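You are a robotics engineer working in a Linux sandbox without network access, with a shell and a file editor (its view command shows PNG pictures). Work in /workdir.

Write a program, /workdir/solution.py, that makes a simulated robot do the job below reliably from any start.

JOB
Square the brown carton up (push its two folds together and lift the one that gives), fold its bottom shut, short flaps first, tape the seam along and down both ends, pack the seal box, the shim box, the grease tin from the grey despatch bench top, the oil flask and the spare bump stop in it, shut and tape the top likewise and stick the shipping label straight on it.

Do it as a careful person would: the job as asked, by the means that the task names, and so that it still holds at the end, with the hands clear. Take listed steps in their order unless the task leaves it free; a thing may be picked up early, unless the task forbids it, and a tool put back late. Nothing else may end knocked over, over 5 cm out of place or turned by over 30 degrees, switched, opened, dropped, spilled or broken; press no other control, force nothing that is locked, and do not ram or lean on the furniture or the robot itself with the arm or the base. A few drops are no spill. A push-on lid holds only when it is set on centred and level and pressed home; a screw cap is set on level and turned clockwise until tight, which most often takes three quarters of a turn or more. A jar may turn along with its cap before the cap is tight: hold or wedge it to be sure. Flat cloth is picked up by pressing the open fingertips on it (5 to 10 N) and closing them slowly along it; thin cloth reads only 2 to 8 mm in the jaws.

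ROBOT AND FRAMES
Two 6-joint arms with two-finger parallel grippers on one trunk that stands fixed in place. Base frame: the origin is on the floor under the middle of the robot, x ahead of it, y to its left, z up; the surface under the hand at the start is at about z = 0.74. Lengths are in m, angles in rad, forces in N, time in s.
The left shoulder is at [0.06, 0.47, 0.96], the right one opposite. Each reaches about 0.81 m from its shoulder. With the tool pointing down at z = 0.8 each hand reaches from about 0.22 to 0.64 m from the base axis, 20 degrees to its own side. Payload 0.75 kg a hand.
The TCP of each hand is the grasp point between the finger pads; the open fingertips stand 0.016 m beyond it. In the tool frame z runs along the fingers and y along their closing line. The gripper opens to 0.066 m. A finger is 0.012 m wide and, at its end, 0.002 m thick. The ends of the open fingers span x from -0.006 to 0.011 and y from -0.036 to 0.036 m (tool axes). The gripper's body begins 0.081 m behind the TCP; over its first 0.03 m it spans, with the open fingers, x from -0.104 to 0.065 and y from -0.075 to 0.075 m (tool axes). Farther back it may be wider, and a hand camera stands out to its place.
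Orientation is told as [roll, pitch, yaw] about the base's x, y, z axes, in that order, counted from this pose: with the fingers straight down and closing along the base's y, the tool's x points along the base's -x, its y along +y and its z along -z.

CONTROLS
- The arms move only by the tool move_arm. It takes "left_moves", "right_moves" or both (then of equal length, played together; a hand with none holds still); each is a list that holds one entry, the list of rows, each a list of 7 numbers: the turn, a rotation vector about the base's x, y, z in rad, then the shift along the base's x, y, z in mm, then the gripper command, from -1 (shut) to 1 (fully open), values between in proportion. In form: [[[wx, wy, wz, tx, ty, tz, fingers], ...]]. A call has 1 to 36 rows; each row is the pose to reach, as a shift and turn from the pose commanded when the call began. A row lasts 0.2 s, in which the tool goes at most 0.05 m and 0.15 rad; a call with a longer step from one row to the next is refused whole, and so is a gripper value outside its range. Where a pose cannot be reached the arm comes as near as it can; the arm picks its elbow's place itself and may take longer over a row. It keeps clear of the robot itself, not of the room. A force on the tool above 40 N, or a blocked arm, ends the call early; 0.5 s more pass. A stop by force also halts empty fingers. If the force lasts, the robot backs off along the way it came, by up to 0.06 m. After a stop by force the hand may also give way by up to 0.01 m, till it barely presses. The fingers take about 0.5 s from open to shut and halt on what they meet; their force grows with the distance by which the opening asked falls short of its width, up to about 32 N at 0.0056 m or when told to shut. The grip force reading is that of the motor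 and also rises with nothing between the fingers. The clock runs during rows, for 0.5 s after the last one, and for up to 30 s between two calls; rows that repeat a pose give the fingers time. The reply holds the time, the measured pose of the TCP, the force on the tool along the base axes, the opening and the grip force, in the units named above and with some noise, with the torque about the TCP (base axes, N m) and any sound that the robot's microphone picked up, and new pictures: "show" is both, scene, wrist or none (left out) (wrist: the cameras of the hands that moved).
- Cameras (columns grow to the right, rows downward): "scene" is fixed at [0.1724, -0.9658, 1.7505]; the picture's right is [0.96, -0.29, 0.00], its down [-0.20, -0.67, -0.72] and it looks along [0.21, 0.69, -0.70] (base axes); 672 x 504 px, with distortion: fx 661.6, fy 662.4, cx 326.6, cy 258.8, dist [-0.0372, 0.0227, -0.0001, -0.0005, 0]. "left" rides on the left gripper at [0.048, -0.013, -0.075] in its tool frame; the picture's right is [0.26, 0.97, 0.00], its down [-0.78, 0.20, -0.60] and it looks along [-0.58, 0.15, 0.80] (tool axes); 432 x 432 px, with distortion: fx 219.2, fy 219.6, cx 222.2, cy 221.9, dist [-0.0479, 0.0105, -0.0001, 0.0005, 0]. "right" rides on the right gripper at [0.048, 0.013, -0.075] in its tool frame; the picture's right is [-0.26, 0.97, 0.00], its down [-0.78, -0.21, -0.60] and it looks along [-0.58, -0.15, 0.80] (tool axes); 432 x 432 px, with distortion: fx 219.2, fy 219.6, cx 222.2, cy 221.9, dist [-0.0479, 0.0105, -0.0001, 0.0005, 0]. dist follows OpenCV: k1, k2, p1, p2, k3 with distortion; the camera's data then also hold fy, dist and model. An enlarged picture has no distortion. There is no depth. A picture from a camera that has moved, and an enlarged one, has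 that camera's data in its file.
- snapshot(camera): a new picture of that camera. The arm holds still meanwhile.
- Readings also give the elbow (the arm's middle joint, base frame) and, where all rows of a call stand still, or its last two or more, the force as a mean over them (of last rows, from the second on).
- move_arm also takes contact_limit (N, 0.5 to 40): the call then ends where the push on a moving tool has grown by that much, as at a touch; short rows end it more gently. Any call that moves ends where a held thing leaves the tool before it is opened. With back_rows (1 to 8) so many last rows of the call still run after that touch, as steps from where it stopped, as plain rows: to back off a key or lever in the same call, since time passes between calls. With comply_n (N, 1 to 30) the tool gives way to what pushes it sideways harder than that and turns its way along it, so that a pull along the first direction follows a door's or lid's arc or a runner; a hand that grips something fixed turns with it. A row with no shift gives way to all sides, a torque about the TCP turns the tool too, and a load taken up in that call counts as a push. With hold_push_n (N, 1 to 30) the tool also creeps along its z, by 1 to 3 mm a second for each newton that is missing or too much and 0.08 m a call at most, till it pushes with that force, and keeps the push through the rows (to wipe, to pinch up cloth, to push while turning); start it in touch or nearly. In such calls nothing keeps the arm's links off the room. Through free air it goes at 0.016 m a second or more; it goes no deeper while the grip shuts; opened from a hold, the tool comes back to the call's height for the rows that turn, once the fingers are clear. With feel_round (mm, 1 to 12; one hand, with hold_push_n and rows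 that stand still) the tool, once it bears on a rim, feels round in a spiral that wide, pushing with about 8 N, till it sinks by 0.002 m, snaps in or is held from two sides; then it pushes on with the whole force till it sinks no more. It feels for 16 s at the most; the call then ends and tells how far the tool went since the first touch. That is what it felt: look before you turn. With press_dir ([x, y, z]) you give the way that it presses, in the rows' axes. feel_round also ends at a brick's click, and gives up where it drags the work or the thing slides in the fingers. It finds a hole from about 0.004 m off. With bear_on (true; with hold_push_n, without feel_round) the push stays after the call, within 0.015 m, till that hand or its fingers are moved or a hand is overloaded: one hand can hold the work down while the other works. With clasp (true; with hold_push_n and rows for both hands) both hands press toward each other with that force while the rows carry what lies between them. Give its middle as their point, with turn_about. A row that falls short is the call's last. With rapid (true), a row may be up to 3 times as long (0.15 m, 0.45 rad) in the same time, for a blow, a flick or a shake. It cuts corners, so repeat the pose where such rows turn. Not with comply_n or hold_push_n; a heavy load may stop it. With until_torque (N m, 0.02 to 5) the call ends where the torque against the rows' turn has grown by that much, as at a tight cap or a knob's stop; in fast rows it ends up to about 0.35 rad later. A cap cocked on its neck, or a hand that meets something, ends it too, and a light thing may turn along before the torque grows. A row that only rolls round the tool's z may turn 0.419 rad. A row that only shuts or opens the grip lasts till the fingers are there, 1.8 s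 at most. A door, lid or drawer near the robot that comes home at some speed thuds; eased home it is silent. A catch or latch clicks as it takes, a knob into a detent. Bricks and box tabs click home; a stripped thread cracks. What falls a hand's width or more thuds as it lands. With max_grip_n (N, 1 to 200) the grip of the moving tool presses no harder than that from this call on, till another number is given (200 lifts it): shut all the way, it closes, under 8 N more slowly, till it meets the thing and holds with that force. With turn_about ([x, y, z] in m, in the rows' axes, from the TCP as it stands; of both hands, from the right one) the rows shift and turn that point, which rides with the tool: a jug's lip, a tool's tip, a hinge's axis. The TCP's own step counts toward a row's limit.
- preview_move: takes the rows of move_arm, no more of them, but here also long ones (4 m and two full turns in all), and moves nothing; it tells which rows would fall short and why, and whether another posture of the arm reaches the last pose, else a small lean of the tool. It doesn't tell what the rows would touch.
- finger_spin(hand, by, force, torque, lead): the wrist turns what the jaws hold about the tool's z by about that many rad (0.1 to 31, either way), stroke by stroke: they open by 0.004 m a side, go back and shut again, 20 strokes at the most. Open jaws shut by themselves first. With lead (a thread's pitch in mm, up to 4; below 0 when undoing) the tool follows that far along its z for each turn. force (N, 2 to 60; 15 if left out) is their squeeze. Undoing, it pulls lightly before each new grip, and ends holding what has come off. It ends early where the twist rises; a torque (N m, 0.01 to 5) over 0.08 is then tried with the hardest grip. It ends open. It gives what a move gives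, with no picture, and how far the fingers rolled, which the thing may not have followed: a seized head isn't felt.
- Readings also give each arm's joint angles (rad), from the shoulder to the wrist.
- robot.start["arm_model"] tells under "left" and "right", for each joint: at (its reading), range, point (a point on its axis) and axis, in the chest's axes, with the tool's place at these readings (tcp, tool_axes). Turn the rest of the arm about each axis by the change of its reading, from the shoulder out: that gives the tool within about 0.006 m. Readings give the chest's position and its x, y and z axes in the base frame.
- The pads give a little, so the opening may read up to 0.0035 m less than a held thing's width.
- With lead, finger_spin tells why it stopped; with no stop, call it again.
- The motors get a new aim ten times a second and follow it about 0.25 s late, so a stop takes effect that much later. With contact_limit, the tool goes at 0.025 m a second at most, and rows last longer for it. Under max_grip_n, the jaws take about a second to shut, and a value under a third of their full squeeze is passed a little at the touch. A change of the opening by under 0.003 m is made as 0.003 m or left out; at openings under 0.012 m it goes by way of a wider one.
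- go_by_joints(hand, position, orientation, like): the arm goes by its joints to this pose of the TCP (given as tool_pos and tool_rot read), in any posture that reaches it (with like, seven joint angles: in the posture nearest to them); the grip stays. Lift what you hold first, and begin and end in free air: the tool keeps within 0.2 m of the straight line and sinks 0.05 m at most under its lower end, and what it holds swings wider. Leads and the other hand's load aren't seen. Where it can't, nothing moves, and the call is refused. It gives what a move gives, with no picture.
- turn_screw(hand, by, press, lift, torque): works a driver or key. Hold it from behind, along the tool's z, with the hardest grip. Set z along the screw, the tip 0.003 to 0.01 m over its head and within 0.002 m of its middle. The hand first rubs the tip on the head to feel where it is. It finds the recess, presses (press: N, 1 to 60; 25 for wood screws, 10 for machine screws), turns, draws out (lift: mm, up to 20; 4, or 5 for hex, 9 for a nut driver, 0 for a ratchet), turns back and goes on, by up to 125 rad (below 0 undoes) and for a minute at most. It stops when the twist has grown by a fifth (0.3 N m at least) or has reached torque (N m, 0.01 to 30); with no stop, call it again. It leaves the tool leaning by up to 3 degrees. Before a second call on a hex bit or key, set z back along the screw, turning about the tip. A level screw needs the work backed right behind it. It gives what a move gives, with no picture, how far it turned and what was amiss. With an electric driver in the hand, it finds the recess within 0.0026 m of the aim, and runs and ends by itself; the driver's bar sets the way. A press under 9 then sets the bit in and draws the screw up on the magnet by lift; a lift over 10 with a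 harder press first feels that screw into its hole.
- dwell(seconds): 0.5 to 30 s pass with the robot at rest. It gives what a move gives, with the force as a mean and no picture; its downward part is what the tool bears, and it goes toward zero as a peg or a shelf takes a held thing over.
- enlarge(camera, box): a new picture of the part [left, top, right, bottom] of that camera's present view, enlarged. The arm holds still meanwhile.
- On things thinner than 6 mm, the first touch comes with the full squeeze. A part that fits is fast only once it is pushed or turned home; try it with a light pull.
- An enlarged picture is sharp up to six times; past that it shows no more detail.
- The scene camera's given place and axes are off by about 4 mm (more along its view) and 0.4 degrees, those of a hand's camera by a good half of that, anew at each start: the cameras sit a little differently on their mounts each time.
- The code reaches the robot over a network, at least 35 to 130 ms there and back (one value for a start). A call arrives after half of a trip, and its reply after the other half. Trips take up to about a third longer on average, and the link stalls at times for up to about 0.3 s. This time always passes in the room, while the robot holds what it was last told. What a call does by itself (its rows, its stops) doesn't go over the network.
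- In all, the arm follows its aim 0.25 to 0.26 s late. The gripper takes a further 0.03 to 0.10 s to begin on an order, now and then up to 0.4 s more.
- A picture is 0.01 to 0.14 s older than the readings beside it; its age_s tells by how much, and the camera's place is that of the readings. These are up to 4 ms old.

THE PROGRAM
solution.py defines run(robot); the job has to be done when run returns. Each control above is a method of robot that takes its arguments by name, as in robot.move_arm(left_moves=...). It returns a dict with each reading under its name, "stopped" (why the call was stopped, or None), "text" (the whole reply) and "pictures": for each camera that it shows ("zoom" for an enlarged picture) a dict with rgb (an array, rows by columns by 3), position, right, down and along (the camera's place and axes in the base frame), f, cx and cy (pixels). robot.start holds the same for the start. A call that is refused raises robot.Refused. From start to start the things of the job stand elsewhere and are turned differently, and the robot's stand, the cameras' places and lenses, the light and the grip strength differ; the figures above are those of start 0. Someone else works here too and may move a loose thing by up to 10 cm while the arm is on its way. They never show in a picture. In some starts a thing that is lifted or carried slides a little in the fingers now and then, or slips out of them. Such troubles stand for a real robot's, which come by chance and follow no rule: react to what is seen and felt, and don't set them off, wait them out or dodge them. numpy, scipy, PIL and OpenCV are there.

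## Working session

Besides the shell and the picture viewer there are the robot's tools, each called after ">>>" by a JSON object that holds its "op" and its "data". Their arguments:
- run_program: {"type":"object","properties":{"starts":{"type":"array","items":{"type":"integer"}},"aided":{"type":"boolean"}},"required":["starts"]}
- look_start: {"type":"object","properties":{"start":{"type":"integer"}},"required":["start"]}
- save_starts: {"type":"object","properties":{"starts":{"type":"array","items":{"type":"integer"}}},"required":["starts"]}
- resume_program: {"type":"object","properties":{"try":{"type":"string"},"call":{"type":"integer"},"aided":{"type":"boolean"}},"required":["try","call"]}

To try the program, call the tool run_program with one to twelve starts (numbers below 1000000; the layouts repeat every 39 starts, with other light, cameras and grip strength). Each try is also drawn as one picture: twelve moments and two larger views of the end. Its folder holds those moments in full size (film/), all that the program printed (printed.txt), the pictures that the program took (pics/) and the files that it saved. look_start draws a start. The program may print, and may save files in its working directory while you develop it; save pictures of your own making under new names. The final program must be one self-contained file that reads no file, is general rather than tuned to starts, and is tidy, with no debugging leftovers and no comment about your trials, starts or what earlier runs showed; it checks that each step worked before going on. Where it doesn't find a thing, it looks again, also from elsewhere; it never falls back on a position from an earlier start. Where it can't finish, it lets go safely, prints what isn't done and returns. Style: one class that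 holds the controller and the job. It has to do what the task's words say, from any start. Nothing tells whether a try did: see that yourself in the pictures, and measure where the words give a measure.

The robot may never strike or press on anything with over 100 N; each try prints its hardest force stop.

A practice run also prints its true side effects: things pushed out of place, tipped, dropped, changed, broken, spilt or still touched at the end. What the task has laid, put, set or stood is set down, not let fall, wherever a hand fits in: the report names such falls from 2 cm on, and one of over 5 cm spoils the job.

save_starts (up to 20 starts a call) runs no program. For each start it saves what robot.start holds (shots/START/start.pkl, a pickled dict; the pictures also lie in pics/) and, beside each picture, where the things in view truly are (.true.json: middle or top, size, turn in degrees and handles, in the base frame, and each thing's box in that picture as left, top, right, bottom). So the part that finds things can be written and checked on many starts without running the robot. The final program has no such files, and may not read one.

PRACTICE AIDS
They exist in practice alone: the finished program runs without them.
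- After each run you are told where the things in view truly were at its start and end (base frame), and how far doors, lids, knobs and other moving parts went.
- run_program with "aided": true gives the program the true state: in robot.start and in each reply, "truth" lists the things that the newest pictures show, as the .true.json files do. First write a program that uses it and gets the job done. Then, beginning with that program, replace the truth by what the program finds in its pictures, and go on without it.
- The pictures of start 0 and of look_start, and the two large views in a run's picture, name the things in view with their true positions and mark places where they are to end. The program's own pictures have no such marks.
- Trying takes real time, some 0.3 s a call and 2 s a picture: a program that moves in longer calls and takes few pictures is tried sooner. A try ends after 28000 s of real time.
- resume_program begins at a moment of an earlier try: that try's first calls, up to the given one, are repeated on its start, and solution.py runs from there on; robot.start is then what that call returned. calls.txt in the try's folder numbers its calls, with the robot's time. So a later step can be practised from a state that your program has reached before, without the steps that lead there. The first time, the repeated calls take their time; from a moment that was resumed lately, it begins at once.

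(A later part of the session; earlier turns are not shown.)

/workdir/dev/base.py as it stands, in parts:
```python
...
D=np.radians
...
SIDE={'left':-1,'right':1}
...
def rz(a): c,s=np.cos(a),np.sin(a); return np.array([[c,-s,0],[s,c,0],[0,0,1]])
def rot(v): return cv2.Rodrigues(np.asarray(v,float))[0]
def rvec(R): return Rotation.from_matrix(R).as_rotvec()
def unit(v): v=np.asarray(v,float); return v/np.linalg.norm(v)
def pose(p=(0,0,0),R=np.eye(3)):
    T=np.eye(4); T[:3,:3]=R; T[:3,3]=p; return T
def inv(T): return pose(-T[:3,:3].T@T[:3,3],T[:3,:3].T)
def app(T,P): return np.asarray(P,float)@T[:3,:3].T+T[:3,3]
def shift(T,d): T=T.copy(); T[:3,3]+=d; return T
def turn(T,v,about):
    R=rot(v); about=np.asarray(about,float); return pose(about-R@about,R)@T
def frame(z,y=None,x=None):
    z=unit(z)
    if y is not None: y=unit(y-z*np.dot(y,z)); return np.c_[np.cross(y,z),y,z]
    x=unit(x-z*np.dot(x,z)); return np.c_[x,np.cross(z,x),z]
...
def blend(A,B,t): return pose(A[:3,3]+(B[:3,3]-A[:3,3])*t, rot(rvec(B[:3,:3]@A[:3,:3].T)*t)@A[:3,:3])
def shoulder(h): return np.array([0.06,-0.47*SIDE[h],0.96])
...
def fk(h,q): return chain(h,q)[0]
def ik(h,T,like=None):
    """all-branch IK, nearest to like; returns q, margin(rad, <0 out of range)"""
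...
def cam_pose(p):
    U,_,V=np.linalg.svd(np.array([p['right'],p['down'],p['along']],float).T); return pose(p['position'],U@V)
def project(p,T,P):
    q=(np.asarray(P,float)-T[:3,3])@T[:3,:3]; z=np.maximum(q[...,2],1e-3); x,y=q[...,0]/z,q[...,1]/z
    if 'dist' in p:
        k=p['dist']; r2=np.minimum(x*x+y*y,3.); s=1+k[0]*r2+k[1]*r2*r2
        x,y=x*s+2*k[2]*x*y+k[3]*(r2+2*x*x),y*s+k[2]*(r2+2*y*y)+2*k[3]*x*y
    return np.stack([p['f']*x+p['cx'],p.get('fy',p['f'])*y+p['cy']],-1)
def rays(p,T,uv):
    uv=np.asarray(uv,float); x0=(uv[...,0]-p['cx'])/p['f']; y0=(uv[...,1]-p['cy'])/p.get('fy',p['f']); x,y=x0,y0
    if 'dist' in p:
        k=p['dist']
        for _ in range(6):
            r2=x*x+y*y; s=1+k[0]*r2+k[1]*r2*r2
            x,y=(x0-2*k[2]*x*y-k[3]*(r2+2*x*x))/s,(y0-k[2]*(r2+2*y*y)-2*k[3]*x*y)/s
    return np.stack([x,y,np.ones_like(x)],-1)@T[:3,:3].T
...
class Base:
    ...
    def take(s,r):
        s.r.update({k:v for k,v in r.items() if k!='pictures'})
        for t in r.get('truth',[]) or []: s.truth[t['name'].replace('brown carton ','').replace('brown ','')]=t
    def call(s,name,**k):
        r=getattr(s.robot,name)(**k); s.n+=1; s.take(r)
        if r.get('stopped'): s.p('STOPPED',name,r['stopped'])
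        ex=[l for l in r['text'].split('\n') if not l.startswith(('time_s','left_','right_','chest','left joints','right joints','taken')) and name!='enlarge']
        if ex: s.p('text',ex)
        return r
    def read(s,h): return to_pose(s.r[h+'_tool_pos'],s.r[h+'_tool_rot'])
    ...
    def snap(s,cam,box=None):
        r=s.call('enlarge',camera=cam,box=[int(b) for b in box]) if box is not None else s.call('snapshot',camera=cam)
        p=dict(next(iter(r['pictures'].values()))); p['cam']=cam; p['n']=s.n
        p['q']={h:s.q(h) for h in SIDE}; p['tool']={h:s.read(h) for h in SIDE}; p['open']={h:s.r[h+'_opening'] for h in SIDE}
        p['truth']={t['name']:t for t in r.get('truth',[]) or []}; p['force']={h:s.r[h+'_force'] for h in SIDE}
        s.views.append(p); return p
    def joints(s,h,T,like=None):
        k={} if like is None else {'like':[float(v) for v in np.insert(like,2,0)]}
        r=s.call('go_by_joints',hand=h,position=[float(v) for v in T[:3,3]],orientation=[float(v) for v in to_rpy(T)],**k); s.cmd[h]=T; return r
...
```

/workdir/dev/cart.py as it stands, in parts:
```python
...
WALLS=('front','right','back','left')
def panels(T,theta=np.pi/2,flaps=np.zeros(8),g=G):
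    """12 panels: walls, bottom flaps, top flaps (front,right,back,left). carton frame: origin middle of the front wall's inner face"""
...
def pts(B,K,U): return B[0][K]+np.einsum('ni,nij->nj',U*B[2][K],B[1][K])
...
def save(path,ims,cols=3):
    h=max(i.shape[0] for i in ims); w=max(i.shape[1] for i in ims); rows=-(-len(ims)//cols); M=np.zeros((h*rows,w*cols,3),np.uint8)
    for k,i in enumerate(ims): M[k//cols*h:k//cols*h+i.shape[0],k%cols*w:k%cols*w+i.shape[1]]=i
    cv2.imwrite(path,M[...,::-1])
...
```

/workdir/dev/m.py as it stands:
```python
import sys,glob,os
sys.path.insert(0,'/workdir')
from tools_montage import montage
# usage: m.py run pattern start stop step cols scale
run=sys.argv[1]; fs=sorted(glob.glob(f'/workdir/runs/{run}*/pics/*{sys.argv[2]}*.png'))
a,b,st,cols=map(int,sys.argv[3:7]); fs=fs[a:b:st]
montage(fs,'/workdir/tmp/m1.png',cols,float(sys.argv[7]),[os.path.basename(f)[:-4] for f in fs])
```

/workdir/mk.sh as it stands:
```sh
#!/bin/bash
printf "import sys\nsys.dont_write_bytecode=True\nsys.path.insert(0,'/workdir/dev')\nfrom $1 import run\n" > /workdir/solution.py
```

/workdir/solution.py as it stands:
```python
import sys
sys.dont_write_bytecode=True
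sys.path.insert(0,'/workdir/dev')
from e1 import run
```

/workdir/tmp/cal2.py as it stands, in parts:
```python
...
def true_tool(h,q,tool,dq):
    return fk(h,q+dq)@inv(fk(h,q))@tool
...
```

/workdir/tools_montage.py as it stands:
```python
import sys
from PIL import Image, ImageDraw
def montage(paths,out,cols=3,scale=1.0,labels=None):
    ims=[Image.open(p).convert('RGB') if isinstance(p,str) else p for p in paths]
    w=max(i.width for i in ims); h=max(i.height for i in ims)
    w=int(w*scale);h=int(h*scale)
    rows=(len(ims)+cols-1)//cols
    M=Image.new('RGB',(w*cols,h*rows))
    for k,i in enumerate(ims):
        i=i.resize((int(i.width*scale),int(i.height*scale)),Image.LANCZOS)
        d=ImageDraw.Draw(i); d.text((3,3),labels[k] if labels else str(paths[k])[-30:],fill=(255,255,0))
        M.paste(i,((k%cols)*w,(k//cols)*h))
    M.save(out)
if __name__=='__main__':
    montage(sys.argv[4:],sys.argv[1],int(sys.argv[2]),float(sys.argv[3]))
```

```bash
cd /workdir
cat > tmp/cal3.py <<'E'
exec(open('/workdir/tmp/cal2.py').read().split('for run in')[0])
CAL={}
for run in ('006_start21','006_start0'):
  O=pickle.load(open(f'/workdir/tmp/cal_{run}.pkl','rb')); c={}
  for h in SIDE:
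    V=[o for o in O if o['h']==h]; B=panels(V[0]['TC'],D(2))
    def cams(x): return [shift(turn(true_tool(h,o['q'],o['tool'],x[:6]),x[6:9],shoulder(h)),x[9:12])@inv(o['tool'])@o['T0']@pose(x[15:18],rot(x[12:15])) for o in V]
    def res(x): return np.concatenate([((project(o['p'],T,pts(B,o['K'],o['U']))-o['u'])*o['n']).sum(1) for o,T in zip(V,cams(x))]+[x[:6]/.1,x[6:9]/.005,x[9:12]/.01,x[12:15]/.002,x[15:]/.0003])
    c[h]=least_squares(res,np.zeros(18),loss='cauchy',f_scale=.5).x
  CAL[int(run.split('start')[1])]=c
pickle.dump(CAL,open('/workdir/dev/cal.pkl','wb'))
E
python3 tmp/cal3.py
cat > dev/mot.py <<'E'
from cart import *
class Mot(Base):
    def setup(s,start):
        s.cal=pickle.load(open('/workdir/dev/cal.pkl','rb'))[start]
    def foot(s,h):
        x=s.cal[h]; return shift(turn(np.eye(4),x[6:9],shoulder(h)),x[9:12])
    def true(s,h,T,q): return s.foot(h)@fk(h,q+s.cal[h][:6])@inv(fk(h,q))@T
    def tool(s,h): return s.true(h,s.read(h),s.q(h))
    def cam(s,p):
        h=p['cam']
        if h=='scene': return cam_pose(p)
        x=s.cal[h]; return s.true(h,p['tool'][h],p['q'][h])@inv(p['tool'][h])@cam_pose(p)@pose(x[15:18],rot(x[12:15]))
    def solve(s,h,T,like=None): 
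        q,m=ik(h,inv(s.foot(h))@T,like); return q-s.cal[h][:6],m
    def aim(s,h): 
        q,_=ik(h,s.cmd[h],s.q(h)); return s.true(h,s.cmd[h],q)
    def go(s,h,T,like=None):
        q,m=s.solve(h,T,like)
        if m<0: s.p('go: out of reach',h,T[:3,3],q,m)
        r=s.joints(h,fk(h,q),q); return r
    def move(s,left=None,right=None,v=0.15,w=0.6,grip={},hold=0,**k):
        """waypoint lists (true frame); equal length if both"""
        W={h:([p] if isinstance(p,np.ndarray) else list(p)) for h,p in (('left',left),('right',right)) if p is not None}
        for h in grip: W.setdefault(h,[s.aim(h)]*max([1]+[len(x) for x in W.values()])); s.grip[h]=grip[h]
        P={h:[s.aim(h)]+W[h] for h in W}; n=len(next(iter(W.values())))
        t=np.r_[0,np.cumsum([max(max(np.linalg.norm((P[h][i+1]-P[h][i])[:3,3])/v,np.linalg.norm(rvec(P[h][i+1][:3,:3]@P[h][i][:3,:3].T))/w,1e-4) for h in W) for i in range(n)])]
        m=int(np.ceil(t[-1]/0.2-1e-6)); u=np.interp(np.linspace(0,t[-1],max(m,1)+1)[1:],t,np.arange(n+1)); u=np.r_[u,[n]*hold]
        rows={}
        for h in W:
            q=s.q(h); rows[h]=[]; worst=9
            for a in u:
                i=min(int(a),n-1); T=blend(P[h][i],P[h][i+1],a-i); q,mg=s.solve(h,T,q); worst=min(worst,mg)
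                rows[h].append(fk(h,q) if mg>-0.15 else T)
            if worst<0: s.p('move: out of reach',h,worst,q)
        for a in range(0,len(u),36):
            kw={h+'_moves':[[[*map(float,rvec(T[:3,:3]@s.cmd[h][:3,:3].T)),*map(float,(T-s.cmd[h])[:3,3]*1000),float(s.grip[h])] for T in rows[h][a:a+36]]] for h in W}
            r=s.call('move_arm',**kw,**k)
            for h in W: s.cmd[h]=s.read(h) if r['stopped'] or 'hold_push_n' in k or 'comply_n' in k else rows[h][a:a+36][-1]
            if r['stopped']: break
        return r
    def settle(s,tol=0.0012,tries=2,**T):
        for _ in range(tries):
            E={h:T[h]@inv(s.tool(h)) for h in T}
            if max(np.linalg.norm((T[h]-s.tool(h))[:3,3]) for h in T)<tol: break
            s.move(**{h:E[h]@s.aim(h) for h in T},hold=1)
    def st(s,*a,hands=SIDE):
        s.p(*a,*[f"{h[0].upper()} {s.tool(h)[:3,3]} e{((s.tool(h)-s.aim(h))[:3,3]*1e3).round(0)} F{s.r[h+'_force']} o{s.r[h+'_opening']:.4f}" for h in hands])
    def angles(s):
        T=s.truth; c=T.get('carton',{})
        f=lambda n:T.get(n,{}).get('now',np.nan)
        return f"C{c.get('centre')} y{c.get('yaw')} t{c.get('tilt')} th L{f('left wall'):.0f} R{f('right wall'):.0f} B{f('back wall'):.0f} "+' '.join(e[0]+'['+' '.join(f"{f(f'{w} {e} flap'):.0f}" for w in WALLS)+']' for e in('bottom','top'))
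    def look(s,tag='',cams=('scene',)):
        s.truth={}
        for c in cams: p=s.snap(c)
        s.p(tag,s.angles()); return p
    def ck(s,name):
        s.call('dwell',seconds=0.5)
        pickle.dump({k:v for k,v in s.__dict__.items() if k not in('robot','out','views')},open(f'ck_{name}.pkl','wb')); s.p('CK',name,s.n); print('CK',name,s.n)
    def load(s,run,name):
        import glob
        s.__dict__.update(pickle.load(open(glob.glob(f'/workdir/runs/{run}*/ck_{name}.pkl')[0],'rb'))); s.take(s.robot.start)
    def view(s,h,eye,target,back):
        """tool pose with the camera at eye looking at target; tool x toward back"""
        M=s.mount[h]; want=unit(M[:3,2]*np.cos(D(15))-M[:3,1]*np.sin(D(15)))
        R=frame(np.asarray(target)-eye,x=np.asarray(back,float))@frame(want,x=X).T
        return pose(eye-R@M[:3,3],R)
    def begin(s,start):
        s.setup(start); s.mount={h:inv(s.read(h))@cam_pose(s.robot.start['pictures'][h]) for h in SIDE}
    def zoom(s,cam,P,r):
        p=s.snap(cam); T=s.cam(p); u=project(p,T,P); k=p['f']*r/np.linalg.norm(P-T[:3,3]); H,W=p['rgb'].shape[:2]
        kx=k*W/H; u=np.clip(u,[kx,k],[W-kx,H-k])
        return s.snap(cam,[u[0]-kx,u[1]-k,u[0]+kx,u[1]+k])
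E
cat > dev/e2.py <<'E'
from mot import *
def run(robot):
    s=Mot(robot); s.begin(21); h='right'
    G=pose([0.399,-0.498,0.769],rz(D(5)))
    for eye,tg,back,r in [([0,0,.3],[0,0,0],-X,.17),([.12,.0,.2],[.11,0,0],-X,.07),([-0.08,0,.2],[-.08,0,0],-X,.09),([.06,.16,.14],[.12,0,0],Y,.06),([.06,-.18,.14],[.12,0,0],-Y,.06),([-.06,-.18,.14],[-.06,0,0],-Y,.1),([-.06,.18,.14],[-.06,0,0],Y,.1)]:
        T=s.view(h,app(G,eye),app(G,tg),back)
        s.go(h,shift(T,Z*0.05)); s.move(right=T,hold=2); s.st(); s.zoom(h,app(G,tg),r); s.move(right=shift(T,Z*0.05))
    s.p(s.truth['red tape gun']); s.save()
E
./mk.sh e2
```

```text
(no output)
```

>>> {"op": "run_program", "data": {"starts": [21], "aided": true}}

```text
start 21: the program ran to its end; ended at 36 s after 35 calls; force stops 0; side effects: none; picture: runs/007_start21/film.png
truly, at the start (base frame, m): brown carton middle [0.37, -0.065, 0.742], turned -90.0 degrees; seal box middle [0.255, 0.235, 0.756], turned -87.0 degrees; brown carton inside top [0.325, -0.065, 0.828], turned -90.0 degrees; shim box middle [0.565, 0.08, 0.751], turned 93.0 degrees; grease tin middle [0.33, 0.135, 0.753], turned -80.0 degrees; oil flask middle [0.34, 0.243, 0.755], turned -93.0 degrees; spare bump stop middle [0.433, 0.264, 0.76], turned -16.0 degrees; shipping label middle [0.525, 0.195, 0.815], turned -90.0 degrees; brown carton left wall middle [0.37, -0.03, 0.749], turned to 2.0 degrees (shut 90.0, open 0.0); brown carton left bottom flap middle [0.28, -0.03, 0.749], turned to 0.0 degrees (shut 90.0, open 0.0); brown carton front bottom flap middle [0.276, -0.065, 0.742], turned to 0.0 degrees (shut 90.0, open 0.0); brown carton left top flap middle [0.46, -0.03, 0.749], turned to 0.0 degrees (shut 90.0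, open 0.0); brown carton front top flap middle [0.464, -0.065, 0.742], turned to 0.0 degrees (shut 90.0, open 0.0); brown carton back wall middle [0.37, -0.235, 0.752], turned to 178.0 degrees (shut 90.0, open 0.0); brown carton back bottom flap middle [0.276, -0.235, 0.752], turned to 0.0 degrees (shut 90.0, open 0.0); brown carton back top flap middle [0.464, -0.235, 0.752], turned to 0.0 degrees (shut 90.0, open 0.0)
truly, at the end (base frame, m): brown carton middle [0.37, -0.065, 0.742], turned -90.0 degrees; seal box middle [0.255, 0.235, 0.756], turned -87.0 degrees; shim box middle [0.565, 0.08, 0.751], turned 93.0 degrees; grease tin middle [0.33, 0.135, 0.753], turned -80.0 degrees; oil flask middle [0.34, 0.243, 0.755], turned -93.0 degrees; spare bump stop middle [0.433, 0.264, 0.76], turned -16.0 degrees; shipping label middle [0.525, 0.195, 0.815], turned -90.0 degrees; red tape gun middle [0.399, -0.498, 0.769], turned 5.0 degrees; brown carton right bottom flap middle [0.28, -0.27, 0.745], turned to -0.0 degrees (shut 90.0, open 0.0); brown carton right wall middle [0.37, -0.27, 0.745], turned to 2.0 degrees (shut 90.0, open 0.0); brown carton back bottom flap middle [0.276, -0.235, 0.752], turned to 0.0 degrees (shut 90.0, open 0.0); brown carton back wall middle [0.37, -0.235, 0.752], turned to 178.0 degrees (shut 90.0, open 0.0); brown carton right top flap middle [0.46, -0.27, 0.745], turned to -0.0 degrees (shut 90.0, open 0.0); brown carton back top flap middle [0.464, -0.235, 0.752], turned to 0.0 degrees (shut 90.0, open 0.0); label feeder middle [0.551, 0.195, 0.777], turned -90.0 degrees; brown carton left bottom flap middle [0.28, -0.03, 0.749], turned to 0.0 degrees (shut 90.0, open 0.0)
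truly, parts that move: brown carton left wall turns from 90 (shut) to 0 (open) degrees: 2 at the start, 2 to 2 on the way, 2 at the end; brown carton left bottom flap turns from 90 (shut) to 0 (open) degrees: 0 at the start, 0 to 0 on the way, 0 at the end; brown carton front bottom flap turns from 90 (shut) to 0 (open) degrees: 0 at the start, 0 to 0 on the way, 0 at the end; brown carton left top flap turns from 90 (shut) to 0 (open) degrees: 0 at the start, 0 to 0 on the way, 0 at the end; brown carton front top flap turns from 90 (shut) to 0 (open) degrees: 0 at the start, 0 to 0 on the way, 0 at the end; brown carton back wall turns from 90 (shut) to 0 (open) degrees: 178 at the start, 178 to 178 on the way, 178 at the end; brown carton back bottom flap turns from 90 (shut) to 0 (open) degrees: 0 at the start, 0 to 0 on the way, 0 at the end; brown carton back top flap turns from 90 (shut) to 0 (open) degrees: 0 at the start, 0 to 0 on the way, 0 at the end
```

```bash
cd /workdir; cut -c1-200 runs/007_start21/log.txt | sed 's/L \[.*R \[/R [/' ; python3 dev/m.py 007 zoom 0 7 1 4 1.0
```

```text
[2 3.3] R [ 0.416 -0.503  0.979] e[-1. -0. -1.] F[1.3, 0.0, 3.8] o0.0661
[7 7.4] R [ 0.531 -0.494  0.877] e[-0. -1. -3.] F[0.8, -0.7, 2.4] o0.0661
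[12 11.8] R [ 0.336 -0.51   0.878] e[-1.  0. -2.] F[2.4, -0.2, 3.8] o0.0661
[17 17.2] R [ 0.464 -0.408  0.86 ] e[-0. -0. -2.] F[1.1, 0.8, 4.1] o0.0661
[22 24.2] R [ 0.49  -0.591  0.871] e[-2.  1. -0.] F[0.8, -1.1, 3.8] o0.0661
[27 27.7] R [ 0.354 -0.602  0.867] e[-2.  0. -0.] F[2.1, -0.3, 4.1] o0.0661
[32 34.4] R [ 0.322 -0.406  0.866] e[-1. -2. -2.] F[0.9, 0.8, 4.5] o0.0661
[35 35.5] {'name': 'red tape gun', 'centre': [0.399, -0.498, 0.769], 'size': [0.307, 0.125, 0.058], 'yaw': 5.0, 'tilt': 0, 'foot_top_z': [0.74, 0.798], 'handles': [[0.307, -0.523, 0.769]]}
```

View /workdir/tmp/m1.png

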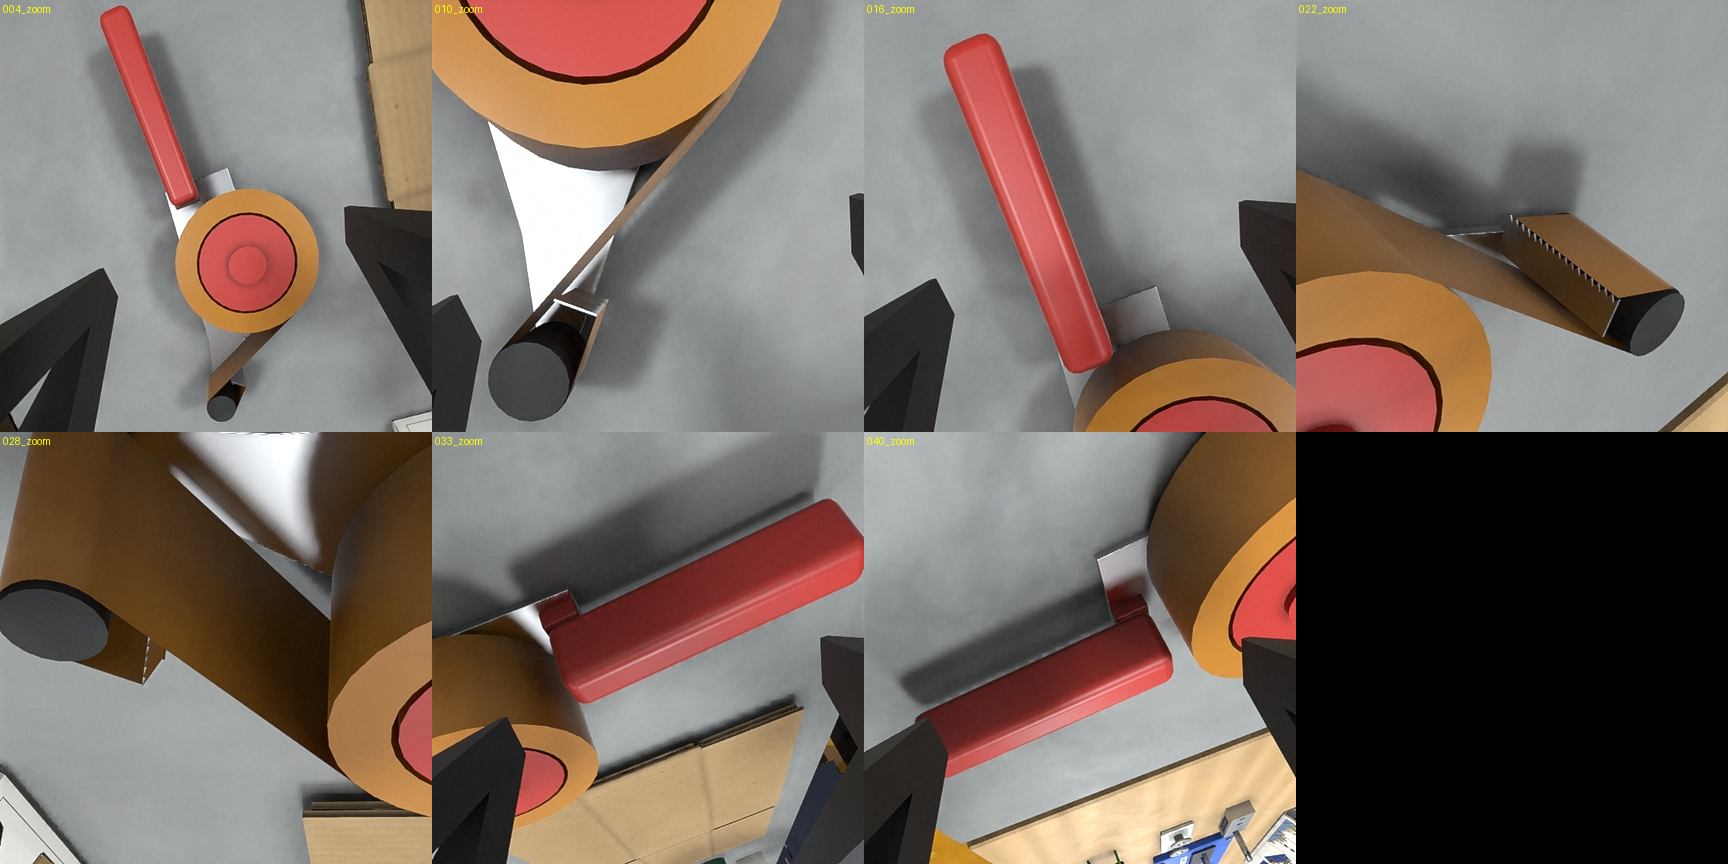

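```bash
cd /workdir; cat > dev/off.py <<'E'
from mot import *
import glob
def offline(run,start):
    s=Mot.__new__(Mot); s.setup(start); s.views=pickle.load(open(glob.glob(f'/workdir/runs/{run}*/views.pkl')[0],'rb')); return s
def ortho(p,T,F,x0,x1,y0,y1,res,grid=0.01):
    xs=np.arange(x0,x1,res); ys=np.arange(y1,y0,-res); P=np.stack([*np.meshgrid(xs,ys),np.zeros((len(ys),len(xs)))],-1)
    u=project(p,T,app(F,P)).astype(np.float32); im=cv2.remap(p['rgb'],u[...,0],u[...,1],cv2.INTER_CUBIC)
    if grid:
        for x in np.arange(np.ceil(x0/grid),x1/grid)*grid:
            for y in np.arange(np.ceil(y0/grid),y1/grid)*grid: cv2.circle(im,(int((x-x0)/res),int((y1-y)/res)),1,(0,255,0),-1)
            cv2.putText(im,f'{x*1000:.0f}',(int((x-x0)/res)-8,10),0,0.3,(255,255,0))
        for y in np.arange(np.ceil(y0/grid),y1/grid)*grid: cv2.putText(im,f'{y*1000:.0f}',(0,int((y1-y)/res)+3),0,0.3,(255,255,0))
    return im
E
cat > tmp/g1.py <<'E'
import sys; sys.path.insert(0,'/workdir/dev')
from off import *
s=offline('007',21); V=s.views[1::2]; G=pose([0.399,-0.498,0.74],rz(D(5)))
a=ortho(V[0],s.cam(V[0]),shift(G,Z*.054),-.165,.165,-.075,.075,0.0003)
b=ortho(V[1],s.cam(V[1]),shift(G,Z*.054),.05,.165,-.075,.04,0.00025)
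c=ortho(V[2],s.cam(V[2]),shift(G,Z*.046),-.165,-.01,-.075,.04,0.00025)
w=max(a.shape[1],b.shape[1]+c.shape[1]); M=np.zeros((a.shape[0]+b.shape[0],w,3),np.uint8); M[:a.shape[0],:a.shape[1]]=a; M[a.shape[0]:,:c.shape[1]]=c; M[a.shape[0]:,c.shape[1]:c.shape[1]+b.shape[1]]=b
save('/workdir/tmp/m1.png',[M],1)
def tri(L):
    A=np.zeros((3,3));bb=np.zeros(3)
    for i,u in L:
        T=s.cam(V[i]); d=unit(rays(V[i],T,u)); P=np.eye(3)-np.outer(d,d); A+=P; bb+=P@T[:3,3]
    return app(inv(G),np.linalg.solve(A,bb))*1000
print('roller top',tri([(1,(96,380)),(3,(361,322)),(4,(53,188))]))
print('blade tip top',tri([(1,(163,314)),(3,(320,300)),(4,(145,250))]))
E
python3 tmp/g1.py
```

```text
roller top [141.315 -49.765  55.676]
blade tip top [129.679 -24.333  54.799]
```

View /workdir/tmp/m1.png

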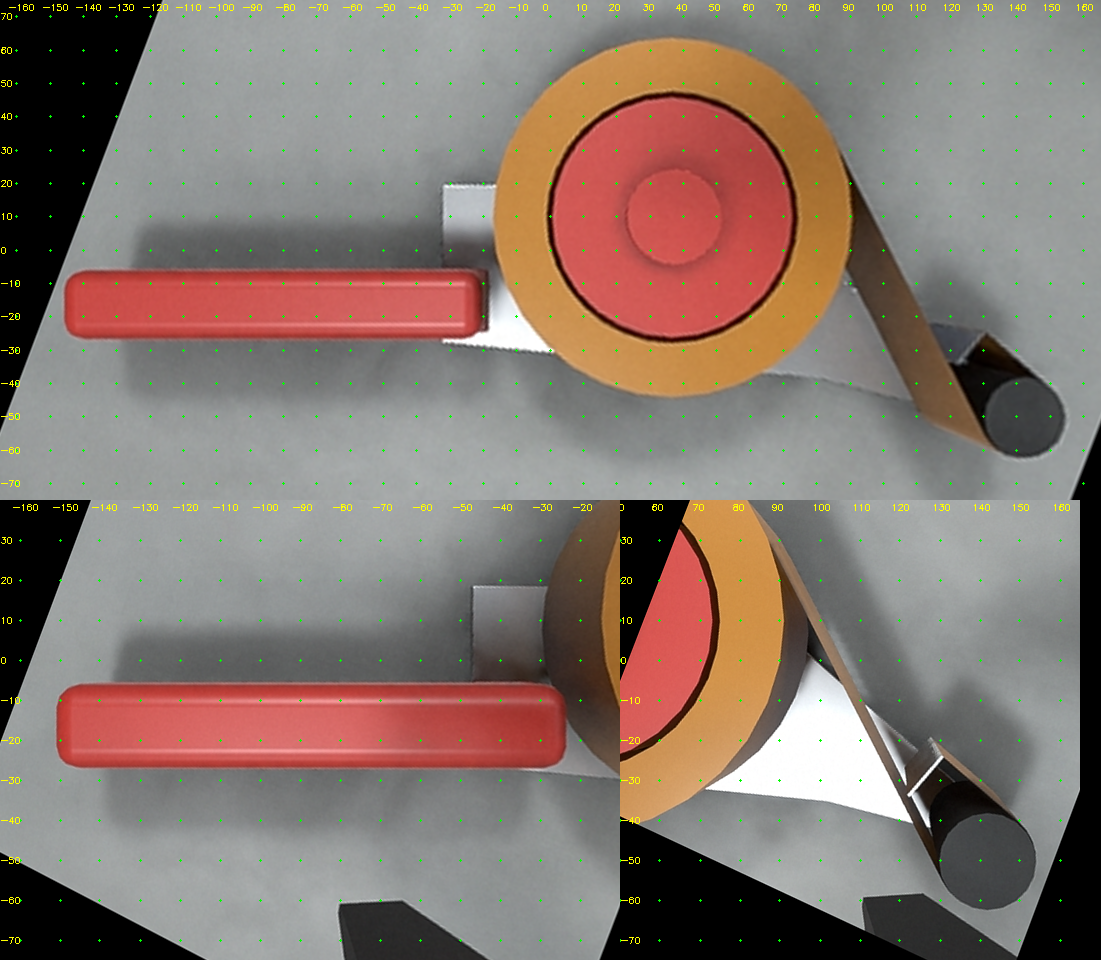

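```bash
cd /workdir
cat > dev/e3.py <<'E'
from mot import *
def run(robot):
    s=Mot(robot); s.begin(21)
    C=pose([0.37,-0.065,0.74],rz(D(-90)))
    def tip(p,z,x):  # fingertip pose in carton frame
        R=frame(z,x=np.array(x,float)); return C@pose(np.array(p)-R@[0.002,0,0.016],R)
    a=D(45)
    zl=np.array([np.cos(a),0,-np.sin(a)]); zr=zl*[-1,1,1]
    L=tip([-0.13,0,0.006],zl,-Z); Rr=tip([0.305,0,0.006],zr,-Z)
    s.go('left',shift(L,Z*.12)); s.go('right',shift(Rr,Z*.12))
    s.move(left=shift(L,Z*.02),right=shift(Rr,Z*.02),hold=1); s.settle(left=shift(L,Z*.02),right=shift(Rr,Z*.02)); s.st()
    s.move(left=shift(s.aim('left'),-Z*.02),right=shift(s.aim('right'),-Z*.02),v=.05,hold=1); s.st(); s.look('down',('scene','left','right'))
    s.move(right=tip([0.280,0,0.006],zr,-Z),v=.03,hold=1); s.st(); s.look('pushed',('scene','right'))
    def arc(th): 
        r=np.interp(th,[0,D(30)],[0.157,0.145]); return tip([0.12+r*np.cos(th)+0.008*np.sin(th),0,0.004+r*np.sin(th)-0.004*np.cos(th)+0.002],zr,-Z)
    last=2
    for th in (10,30,60,90):
        s.move(right=[arc(D(t)) for t in np.arange(last+2,th+1,2)],v=.05,hold=1); last=th; s.st(); s.look(f'th{th}',('scene','right'))
    s.ck('sq90')
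    s.move(right=[arc(D(t)) for t in np.arange(88,39,-2)],v=.05,hold=1); s.st(); s.look(f'back',('scene','right'))
    s.move(right=[arc(D(t)) for t in np.arange(42,116,2)],v=.08,hold=1); s.st(); s.look(f'115',('scene','right'))
    s.move(right=[arc(D(t)) for t in np.arange(112,39,-2)],v=.08,hold=1); s.st(); s.look(f'back',('scene','right'))
    s.call('dwell',seconds=5); s.look('later',('scene','right'))
    s.save()
E
./mk.sh e3
```

```text
(no output)
```

>>> {"op": "run_program", "data": {"starts": [21], "aided": true}}

```text
start 21: the program ran to its end; ended at 39 s after 37 calls; force stops 1, the hardest at 45 N; side effects: w carton right is still touched; picture: runs/008_start21/film.png
truly, at the start (base frame, m): brown carton middle [0.37, -0.065, 0.742], turned -90.0 degrees; seal box middle [0.255, 0.235, 0.756], turned -87.0 degrees; brown carton inside top [0.325, -0.065, 0.828], turned -90.0 degrees; shim box middle [0.565, 0.08, 0.751], turned 93.0 degrees; grease tin middle [0.33, 0.135, 0.753], turned -80.0 degrees; oil flask middle [0.34, 0.243, 0.755], turned -93.0 degrees; spare bump stop middle [0.433, 0.264, 0.76], turned -16.0 degrees; shipping label middle [0.525, 0.195, 0.815], turned -90.0 degrees; brown carton left wall middle [0.37, -0.03, 0.749], turned to 2.0 degrees (shut 90.0, open 0.0); brown carton left bottom flap middle [0.28, -0.03, 0.749], turned to 0.0 degrees (shut 90.0, open 0.0); brown carton front bottom flap middle [0.276, -0.065, 0.742], turned to 0.0 degrees (shut 90.0, open 0.0); brown carton left top flap middle [0.46, -0.03, 0.749], turned to 0.0 degrees (shut 90.0, open 0.0); brown carton front top flap middle [0.464, -0.065, 0.742], turned to 0.0 degrees (shut 90.0, open 0.0); brown carton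 back wall middle [0.37, -0.235, 0.752], turned to 178.0 degrees (shut 90.0, open 0.0); brown carton back bottom flap middle [0.276, -0.235, 0.752], turned to 0.0 degrees (shut 90.0, open 0.0); brown carton back top flap middle [0.464, -0.235, 0.752], turned to 0.0 degrees (shut 90.0, open 0.0)
truly, at the end (base frame, m): brown carton middle [0.386, -0.046, 0.742], turned -90.0 degrees; seal box middle [0.255, 0.235, 0.756], turned -87.0 degrees; brown carton inside top [0.341, -0.046, 0.828], turned -90.0 degrees; shim box middle [0.565, 0.08, 0.751], turned 93.0 degrees; grease tin middle [0.347, 0.157, 0.753], turned -74.0 degrees; oil flask middle [0.34, 0.243, 0.755], turned -93.0 degrees; spare bump stop middle [0.433, 0.264, 0.76], turned -16.0 degrees; shipping label middle [0.525, 0.195, 0.815], turned -90.0 degrees; brown carton left wall middle [0.385, 0.009, 0.799], turned to 39.0 degrees (shut 90.0, open 0.0); brown carton right wall middle [0.386, -0.233, 0.796], turned to 39.0 degrees (shut 90.0, open 0.0); brown carton right bottom flap middle [0.296, -0.234, 0.796], turned to -0.0 degrees (shut 90.0, open 0.0); brown carton left bottom flap middle [0.295, 0.009, 0.799], turned to -0.0 degrees (shut 90.0, open 0.0); brown carton left top flap middle [0.475, 0.009, 0.799], turned to 0.0 degrees (shut 90.0, open 0.0); brown carton back wall middle [0.386, -0.178, 0.853], turned to 141.0 degrees (shut 90.0, open 0.0); brown carton right top flap middle [0.476, -0.233, 0.796], turned to -0.0 degrees (shut 90.0, open 0.0); brown carton back bottom flap middle [0.292, -0.179, 0.853], turned to 0.0 degrees (shut 90.0, open 0.0)
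truly, parts that move: brown carton left wall turns from 90 (shut) to 0 (open) degrees: 2 at the start, 2 to 82 on the way, 39 at the end; brown carton left bottom flap turns from 90 (shut) to 0 (open) degrees: 0 at the start, 0 to 0 on the way, -0 at the end; brown carton front bottom flap turns from 90 (shut) to 0 (open) degrees: 0 at the start, 0 to 0 on the way, 0 at the end; brown carton left top flap turns from 90 (shut) to 0 (open) degrees: 0 at the start, 0 to 0 on the way, 0 at the end; brown carton front top flap turns from 90 (shut) to 0 (open) degrees: 0 at the start, 0 to 0 on the way, 0 at the end; brown carton back wall turns from 90 (shut) to 0 (open) degrees: 178 at the start, 98 to 178 on the way, 141 at the end; brown carton back bottom flap turns from 90 (shut) to 0 (open) degrees: 0 at the start, 0 to 0 on the way, 0 at the end; brown carton back top flap turns from 90 (shut) to 0 (open) degrees: 0 at the start, 0 to 0 on the way, -0 at the end
CK sq90 25
```

```bash
cd /workdir; R=$(ls -d runs/* | tail -1); cut -c1-220 $R/log.txt; python3 dev/m.py $(basename $R) scene 1 12 1 4 0.55
```

```text
[5 9.5] L [0.37  0.076 0.777] e[-6.  4. -9.] F[-3.4, 3.0, 2.0] o0.0661 R [ 0.368 -0.379  0.776] e[-8.  4. -6.] F[-4.0, 0.5, 0.5] o0.0658
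[6 10.7] L [0.371 0.076 0.76 ] e[-5.  4. -6.] F[-4.5, 3.3, 4.3] o0.0661 R [ 0.37  -0.379  0.763] e[-6.  4.  0.] F[-5.9, 1.6, 7.6] o0.0658
[9 10.7] down C[0.37, -0.065, 0.742] y-90.0 t0 th L2 R2 B178 b[nan -0 0 0] t[0 -0 nan 0]
[10 12.6] L [0.372 0.076 0.76 ] e[-4.  4. -6.] F[-4.8, 2.7, 4.3] o0.0661 R [ 0.372 -0.359  0.758] e[ 2. -4. -0.] F[2.6, -4.7, 7.5] o0.0661
[12 12.6] pushed C[0.37, -0.055, 0.742] y-90.0 t0 th L2 R2 B178 b[nan -0 nan 0] t[nan -0 nan 0]
[13 14.1] L [0.373 0.077 0.76 ] e[-3.  5. -6.] F[-4.0, 5.1, 6.2] o0.0661 R [ 0.37  -0.355  0.772] e[ -0.  -8. -10.] F[5.7, -4.2, -8.3] o0.0661
[15 14.1] th10 C[0.373, -0.051, 0.745] y-90.0 t2 th L2 R2 B178 b[nan -0 nan 0] t[nan -0 nan 0]
[16 16.2] L [0.379 0.081 0.76 ] e[ 3.  9. -6.] F[-3.3, 10.4, 9.6] o0.0661 R [ 0.376 -0.346  0.818] e[  6. -22. -10.] F[5.9, -12.9, -6.0] o0.0661
[18 16.2] th30 C[0.377, -0.047, 0.759] y-90.0 t8 th L2 R2 B178 b[0 -0 nan 0] t[nan -0 nan 0]
[19 18.9] L [0.381 0.084 0.76 ] e[ 5. 12. -6.] F[-3.8, 11.3, 10.5] o0.0661 R [ 0.378 -0.297  0.88 ] e[  8. -23.  -3.] F[-2.3, -17.1, 9.6] o0.0661
[21 18.9] th60 C[0.378, -0.048, 0.742] y-91.0 t0 th L48 R48 B132 b[nan -0 nan -0] t[nan -0 -0 -0]
[22 21.4] L [0.385 0.087 0.759] e[ 9. 15. -6.] F[-1.8, 11.4, 9.0] o0.0661 R [ 0.383 -0.21   0.923] e[13. -7. 19.] F[-4.5, -10.0, 26.4] o0.0655
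[24 21.4] th90 C[0.379, -0.048, 0.742] y-91.0 t0 th L82 R82 B98 b[nan -0 nan -0] t[nan -0 -0 -0]
[25 22.6] CK sq90 25
[26 25.9] L [0.383 0.084 0.76 ] e[ 7. 12. -6.] F[-2.2, 7.8, 5.4] o0.0658 R [ 0.377 -0.321  0.85 ] e[  7. -10.   1.] F[3.9, -5.8, 7.6] o0.0658
[28 25.9] back C[0.377, -0.048, 0.742] y-92.0 t0 th L34 R34 B146 b[nan -0 nan -0] t[nan -0 -0 -0]
[29 28.1] STOPPED move_arm stopped in row 8 (right hand): the force on the tool passed its limit at 45 N (the readings are from after the stop); the commanded pose is now the measured one
[29 28.1] text ['stops so far: 1, the hardest at 45 N', 'stopped in row 8 (right hand): the force on the tool passed its limit at 45 N (the readings are from after the stop); the commanded pose is now the measured one']
[29 28.1] L [0.385 0.087 0.759] e[ 9. 16. -7.] F[0.7, 1.2, 0.4] o0.0661 R [ 0.383 -0.262  0.908] e[ 0. -0.  0.] F[1.7, -0.5, 2.4] o0.0661
[31 28.1] 115 C[0.378, -0.048, 0.742] y-91.0 t0 th L61 R61 B119 b[nan -0 nan -0] t[nan -0 -0 -0]
[32 32.8] text ['stops so far: 1, the hardest at 45 N']
[32 32.8] L [0.383 0.087 0.759] e[ 7. 16. -7.] F[1.1, 1.5, 0.0] o0.0661 R [ 0.368 -0.309  0.85 ] e[-2.  2.  1.] F[0.4, 0.8, 3.8] o0.0661
[34 32.8] back C[0.386, -0.046, 0.742] y-90.0 t0 th L39 R39 B141 b[nan -0 0 -0] t[nan -0 nan 0]
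[35 38.5] text ['stops so far: 1, the hardest at 45 N']
[37 38.5] later C[0.386, -0.046, 0.742] y-90.0 t0 th L39 R39 B141 b[nan -0 0 -0] t[nan -0 nan 0]
```

View /workdir/tmp/m1.png

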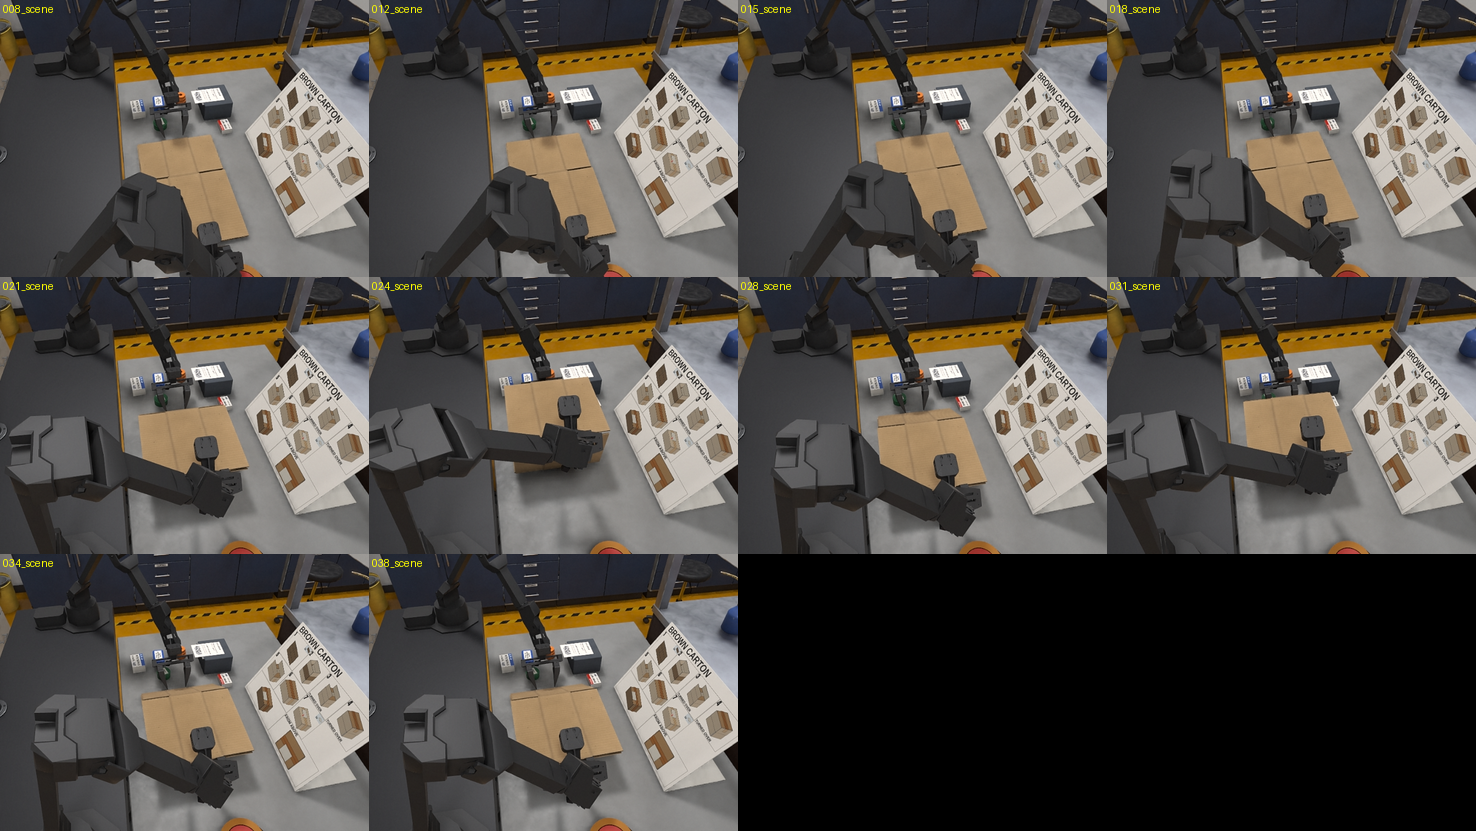

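```bash
cd /workdir; cat > dev/e4.py <<'E'
from mot import *
def run(robot):
    s=Mot(robot); s.load('008','sq90')
    T=s.tool('right'); s.move(right=shift(T,[0,0.002,-0.003]),v=.05,hold=1); s.st(); s.look('relax',('scene','right'))
    T=s.aim('right')
    s.move(right=shift(T,[0,0.022,0.001]),v=.05,hold=1); s.st(); s.look('90',('scene','right'))
    s.move(right=shift(T,[0,0.05,-0.002]),v=.05,hold=1); s.st(); s.look('100',('scene','right'))
    s.move(right=shift(T,[0,0.078,-0.009]),v=.05,hold=1); s.st(); s.look('110',('scene','right'))
    s.move(right=[shift(T,[0,0.05,0]),shift(T,[0,0,0.01]),shift(T,[0,-0.1,0.06])],v=.1,hold=1); s.st(); s.look('free',('scene','right'))
    s.call('dwell',seconds=5); s.look('later',('scene','right'))
    s.call('dwell',seconds=10); s.look('later',('scene','right'))
    s.save()
E
./mk.sh e4; cat > res.sh <<'E'
#!/bin/bash
# res.sh pattern start stop step cols scale
cd /workdir; R=$(ls -d runs/* | sort -V | tail -1); cut -c1-230 $R/log.txt | grep -v 'stops so far' | tail -${N:-60}; [ -n "$1" ] && python3 dev/m.py $(basename $R) "$@"; true
E
chmod +x res.sh
```

```text
(no output)
```

>>> {"op": "resume_program", "data": {"try": "008_start21", "call": 25, "aided": true}}

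```text
start 21: the program ran to its end; ended at 48 s after 21 calls; force stops 1, the hardest at 40 N; side effects: w label is still touched; picture: runs/009_start21/film.png
truly, at the start (base frame, m): brown carton middle [0.37, -0.065, 0.742], turned -90.0 degrees; seal box middle [0.255, 0.235, 0.756], turned -87.0 degrees; brown carton inside top [0.325, -0.065, 0.828], turned -90.0 degrees; shim box middle [0.565, 0.08, 0.751], turned 93.0 degrees; grease tin middle [0.33, 0.135, 0.753], turned -80.0 degrees; oil flask middle [0.34, 0.243, 0.755], turned -93.0 degrees; spare bump stop middle [0.433, 0.264, 0.76], turned -16.0 degrees; shipping label middle [0.525, 0.195, 0.815], turned -90.0 degrees; brown carton left wall middle [0.37, -0.03, 0.749], turned to 2.0 degrees (shut 90.0, open 0.0); brown carton left bottom flap middle [0.28, -0.03, 0.749], turned to 0.0 degrees (shut 90.0, open 0.0); brown carton front bottom flap middle [0.276, -0.065, 0.742], turned to 0.0 degrees (shut 90.0, open 0.0); brown carton left top flap middle [0.46, -0.03, 0.749], turned to 0.0 degrees (shut 90.0, open 0.0); brown carton front top flap middle [0.464, -0.065, 0.742], turned to 0.0 degrees (shut 90.0, open 0.0); brown carton back wall middle [0.37, -0.235, 0.752], turned to 178.0 degrees (shut 90.0, open 0.0); brown carton back bottom flap middle [0.276, -0.235, 0.752], turned to 0.0 degrees (shut 90.0, open 0.0); brown carton back top flap middle [0.464, -0.235, 0.752], turned to 0.0 degrees (shut 90.0, open 0.0)
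truly, at the end (base frame, m): brown carton middle [0.385, -0.051, 0.742], turned -94.0 degrees; seal box middle [0.255, 0.235, 0.756], turned -87.0 degrees; brown carton inside top [0.34, -0.048, 0.828], turned -94.0 degrees; shim box middle [0.565, 0.08, 0.751], turned 93.0 degrees; grease tin middle [0.347, 0.156, 0.753], turned -74.0 degrees; oil flask middle [0.34, 0.243, 0.755], turned -93.0 degrees; spare bump stop middle [0.433, 0.264, 0.76], turned -16.0 degrees; shipping label middle [0.525, 0.195, 0.815], turned -90.0 degrees; brown carton left wall middle [0.388, 0.002, 0.797], turned to 37.3 degrees (shut 90.0, open 0.0); brown carton left top flap middle [0.478, -0.003, 0.797], turned to -0.0 degrees (shut 90.0, open 0.0); brown carton left bottom flap middle [0.299, 0.008, 0.797], turned to -0.0 degrees (shut 90.0, open 0.0); brown carton front top flap middle [0.479, -0.057, 0.742], turned to 0.0 degrees (shut 90.0, open 0.0); brown carton back wall middle [0.376, -0.186, 0.849], turned to 142.7 degrees (shut 90.0, open 0.0); brown carton front bottom flap middle [0.291, -0.045, 0.742], turned to 0.3 degrees (shut 90.0, open 0.0); label feeder middle [0.551, 0.195, 0.777], turned -90.0 degrees; brown carton back top flap middle [0.47, -0.192, 0.849], turned to -0.0 degrees (shut 90.0, open 0.0)
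truly, parts that move: brown carton left wall turns from 90 (shut) to 0 (open) degrees: 2 at the start, 2 to 102.8 on the way, 37.3 at the end; brown carton left bottom flap turns from 90 (shut) to 0 (open) degrees: 0 at the start, 0 to 0 on the way, -0 at the end; brown carton front bottom flap turns from 90 (shut) to 0 (open) degrees: 0 at the start, 0 to 0.3 on the way, 0.3 at the end; brown carton left top flap turns from 90 (shut) to 0 (open) degrees: 0 at the start, 0 to 0 on the way, -0 at the end; brown carton front top flap turns from 90 (shut) to 0 (open) degrees: 0 at the start, 0 to 0 on the way, 0 at the end; brown carton back wall turns from 90 (shut) to 0 (open) degrees: 178 at the start, 77.2 to 178 on the way, 142.7 at the end; brown carton back bottom flap turns from 90 (shut) to 0 (open) degrees: 0 at the start, 0 to 0 on the way, -0 at the end; brown carton back top flap turns from 90 (shut) to 0 (open) degrees: 0 at the start, 0 to 0 on the way, -0 at the end
```

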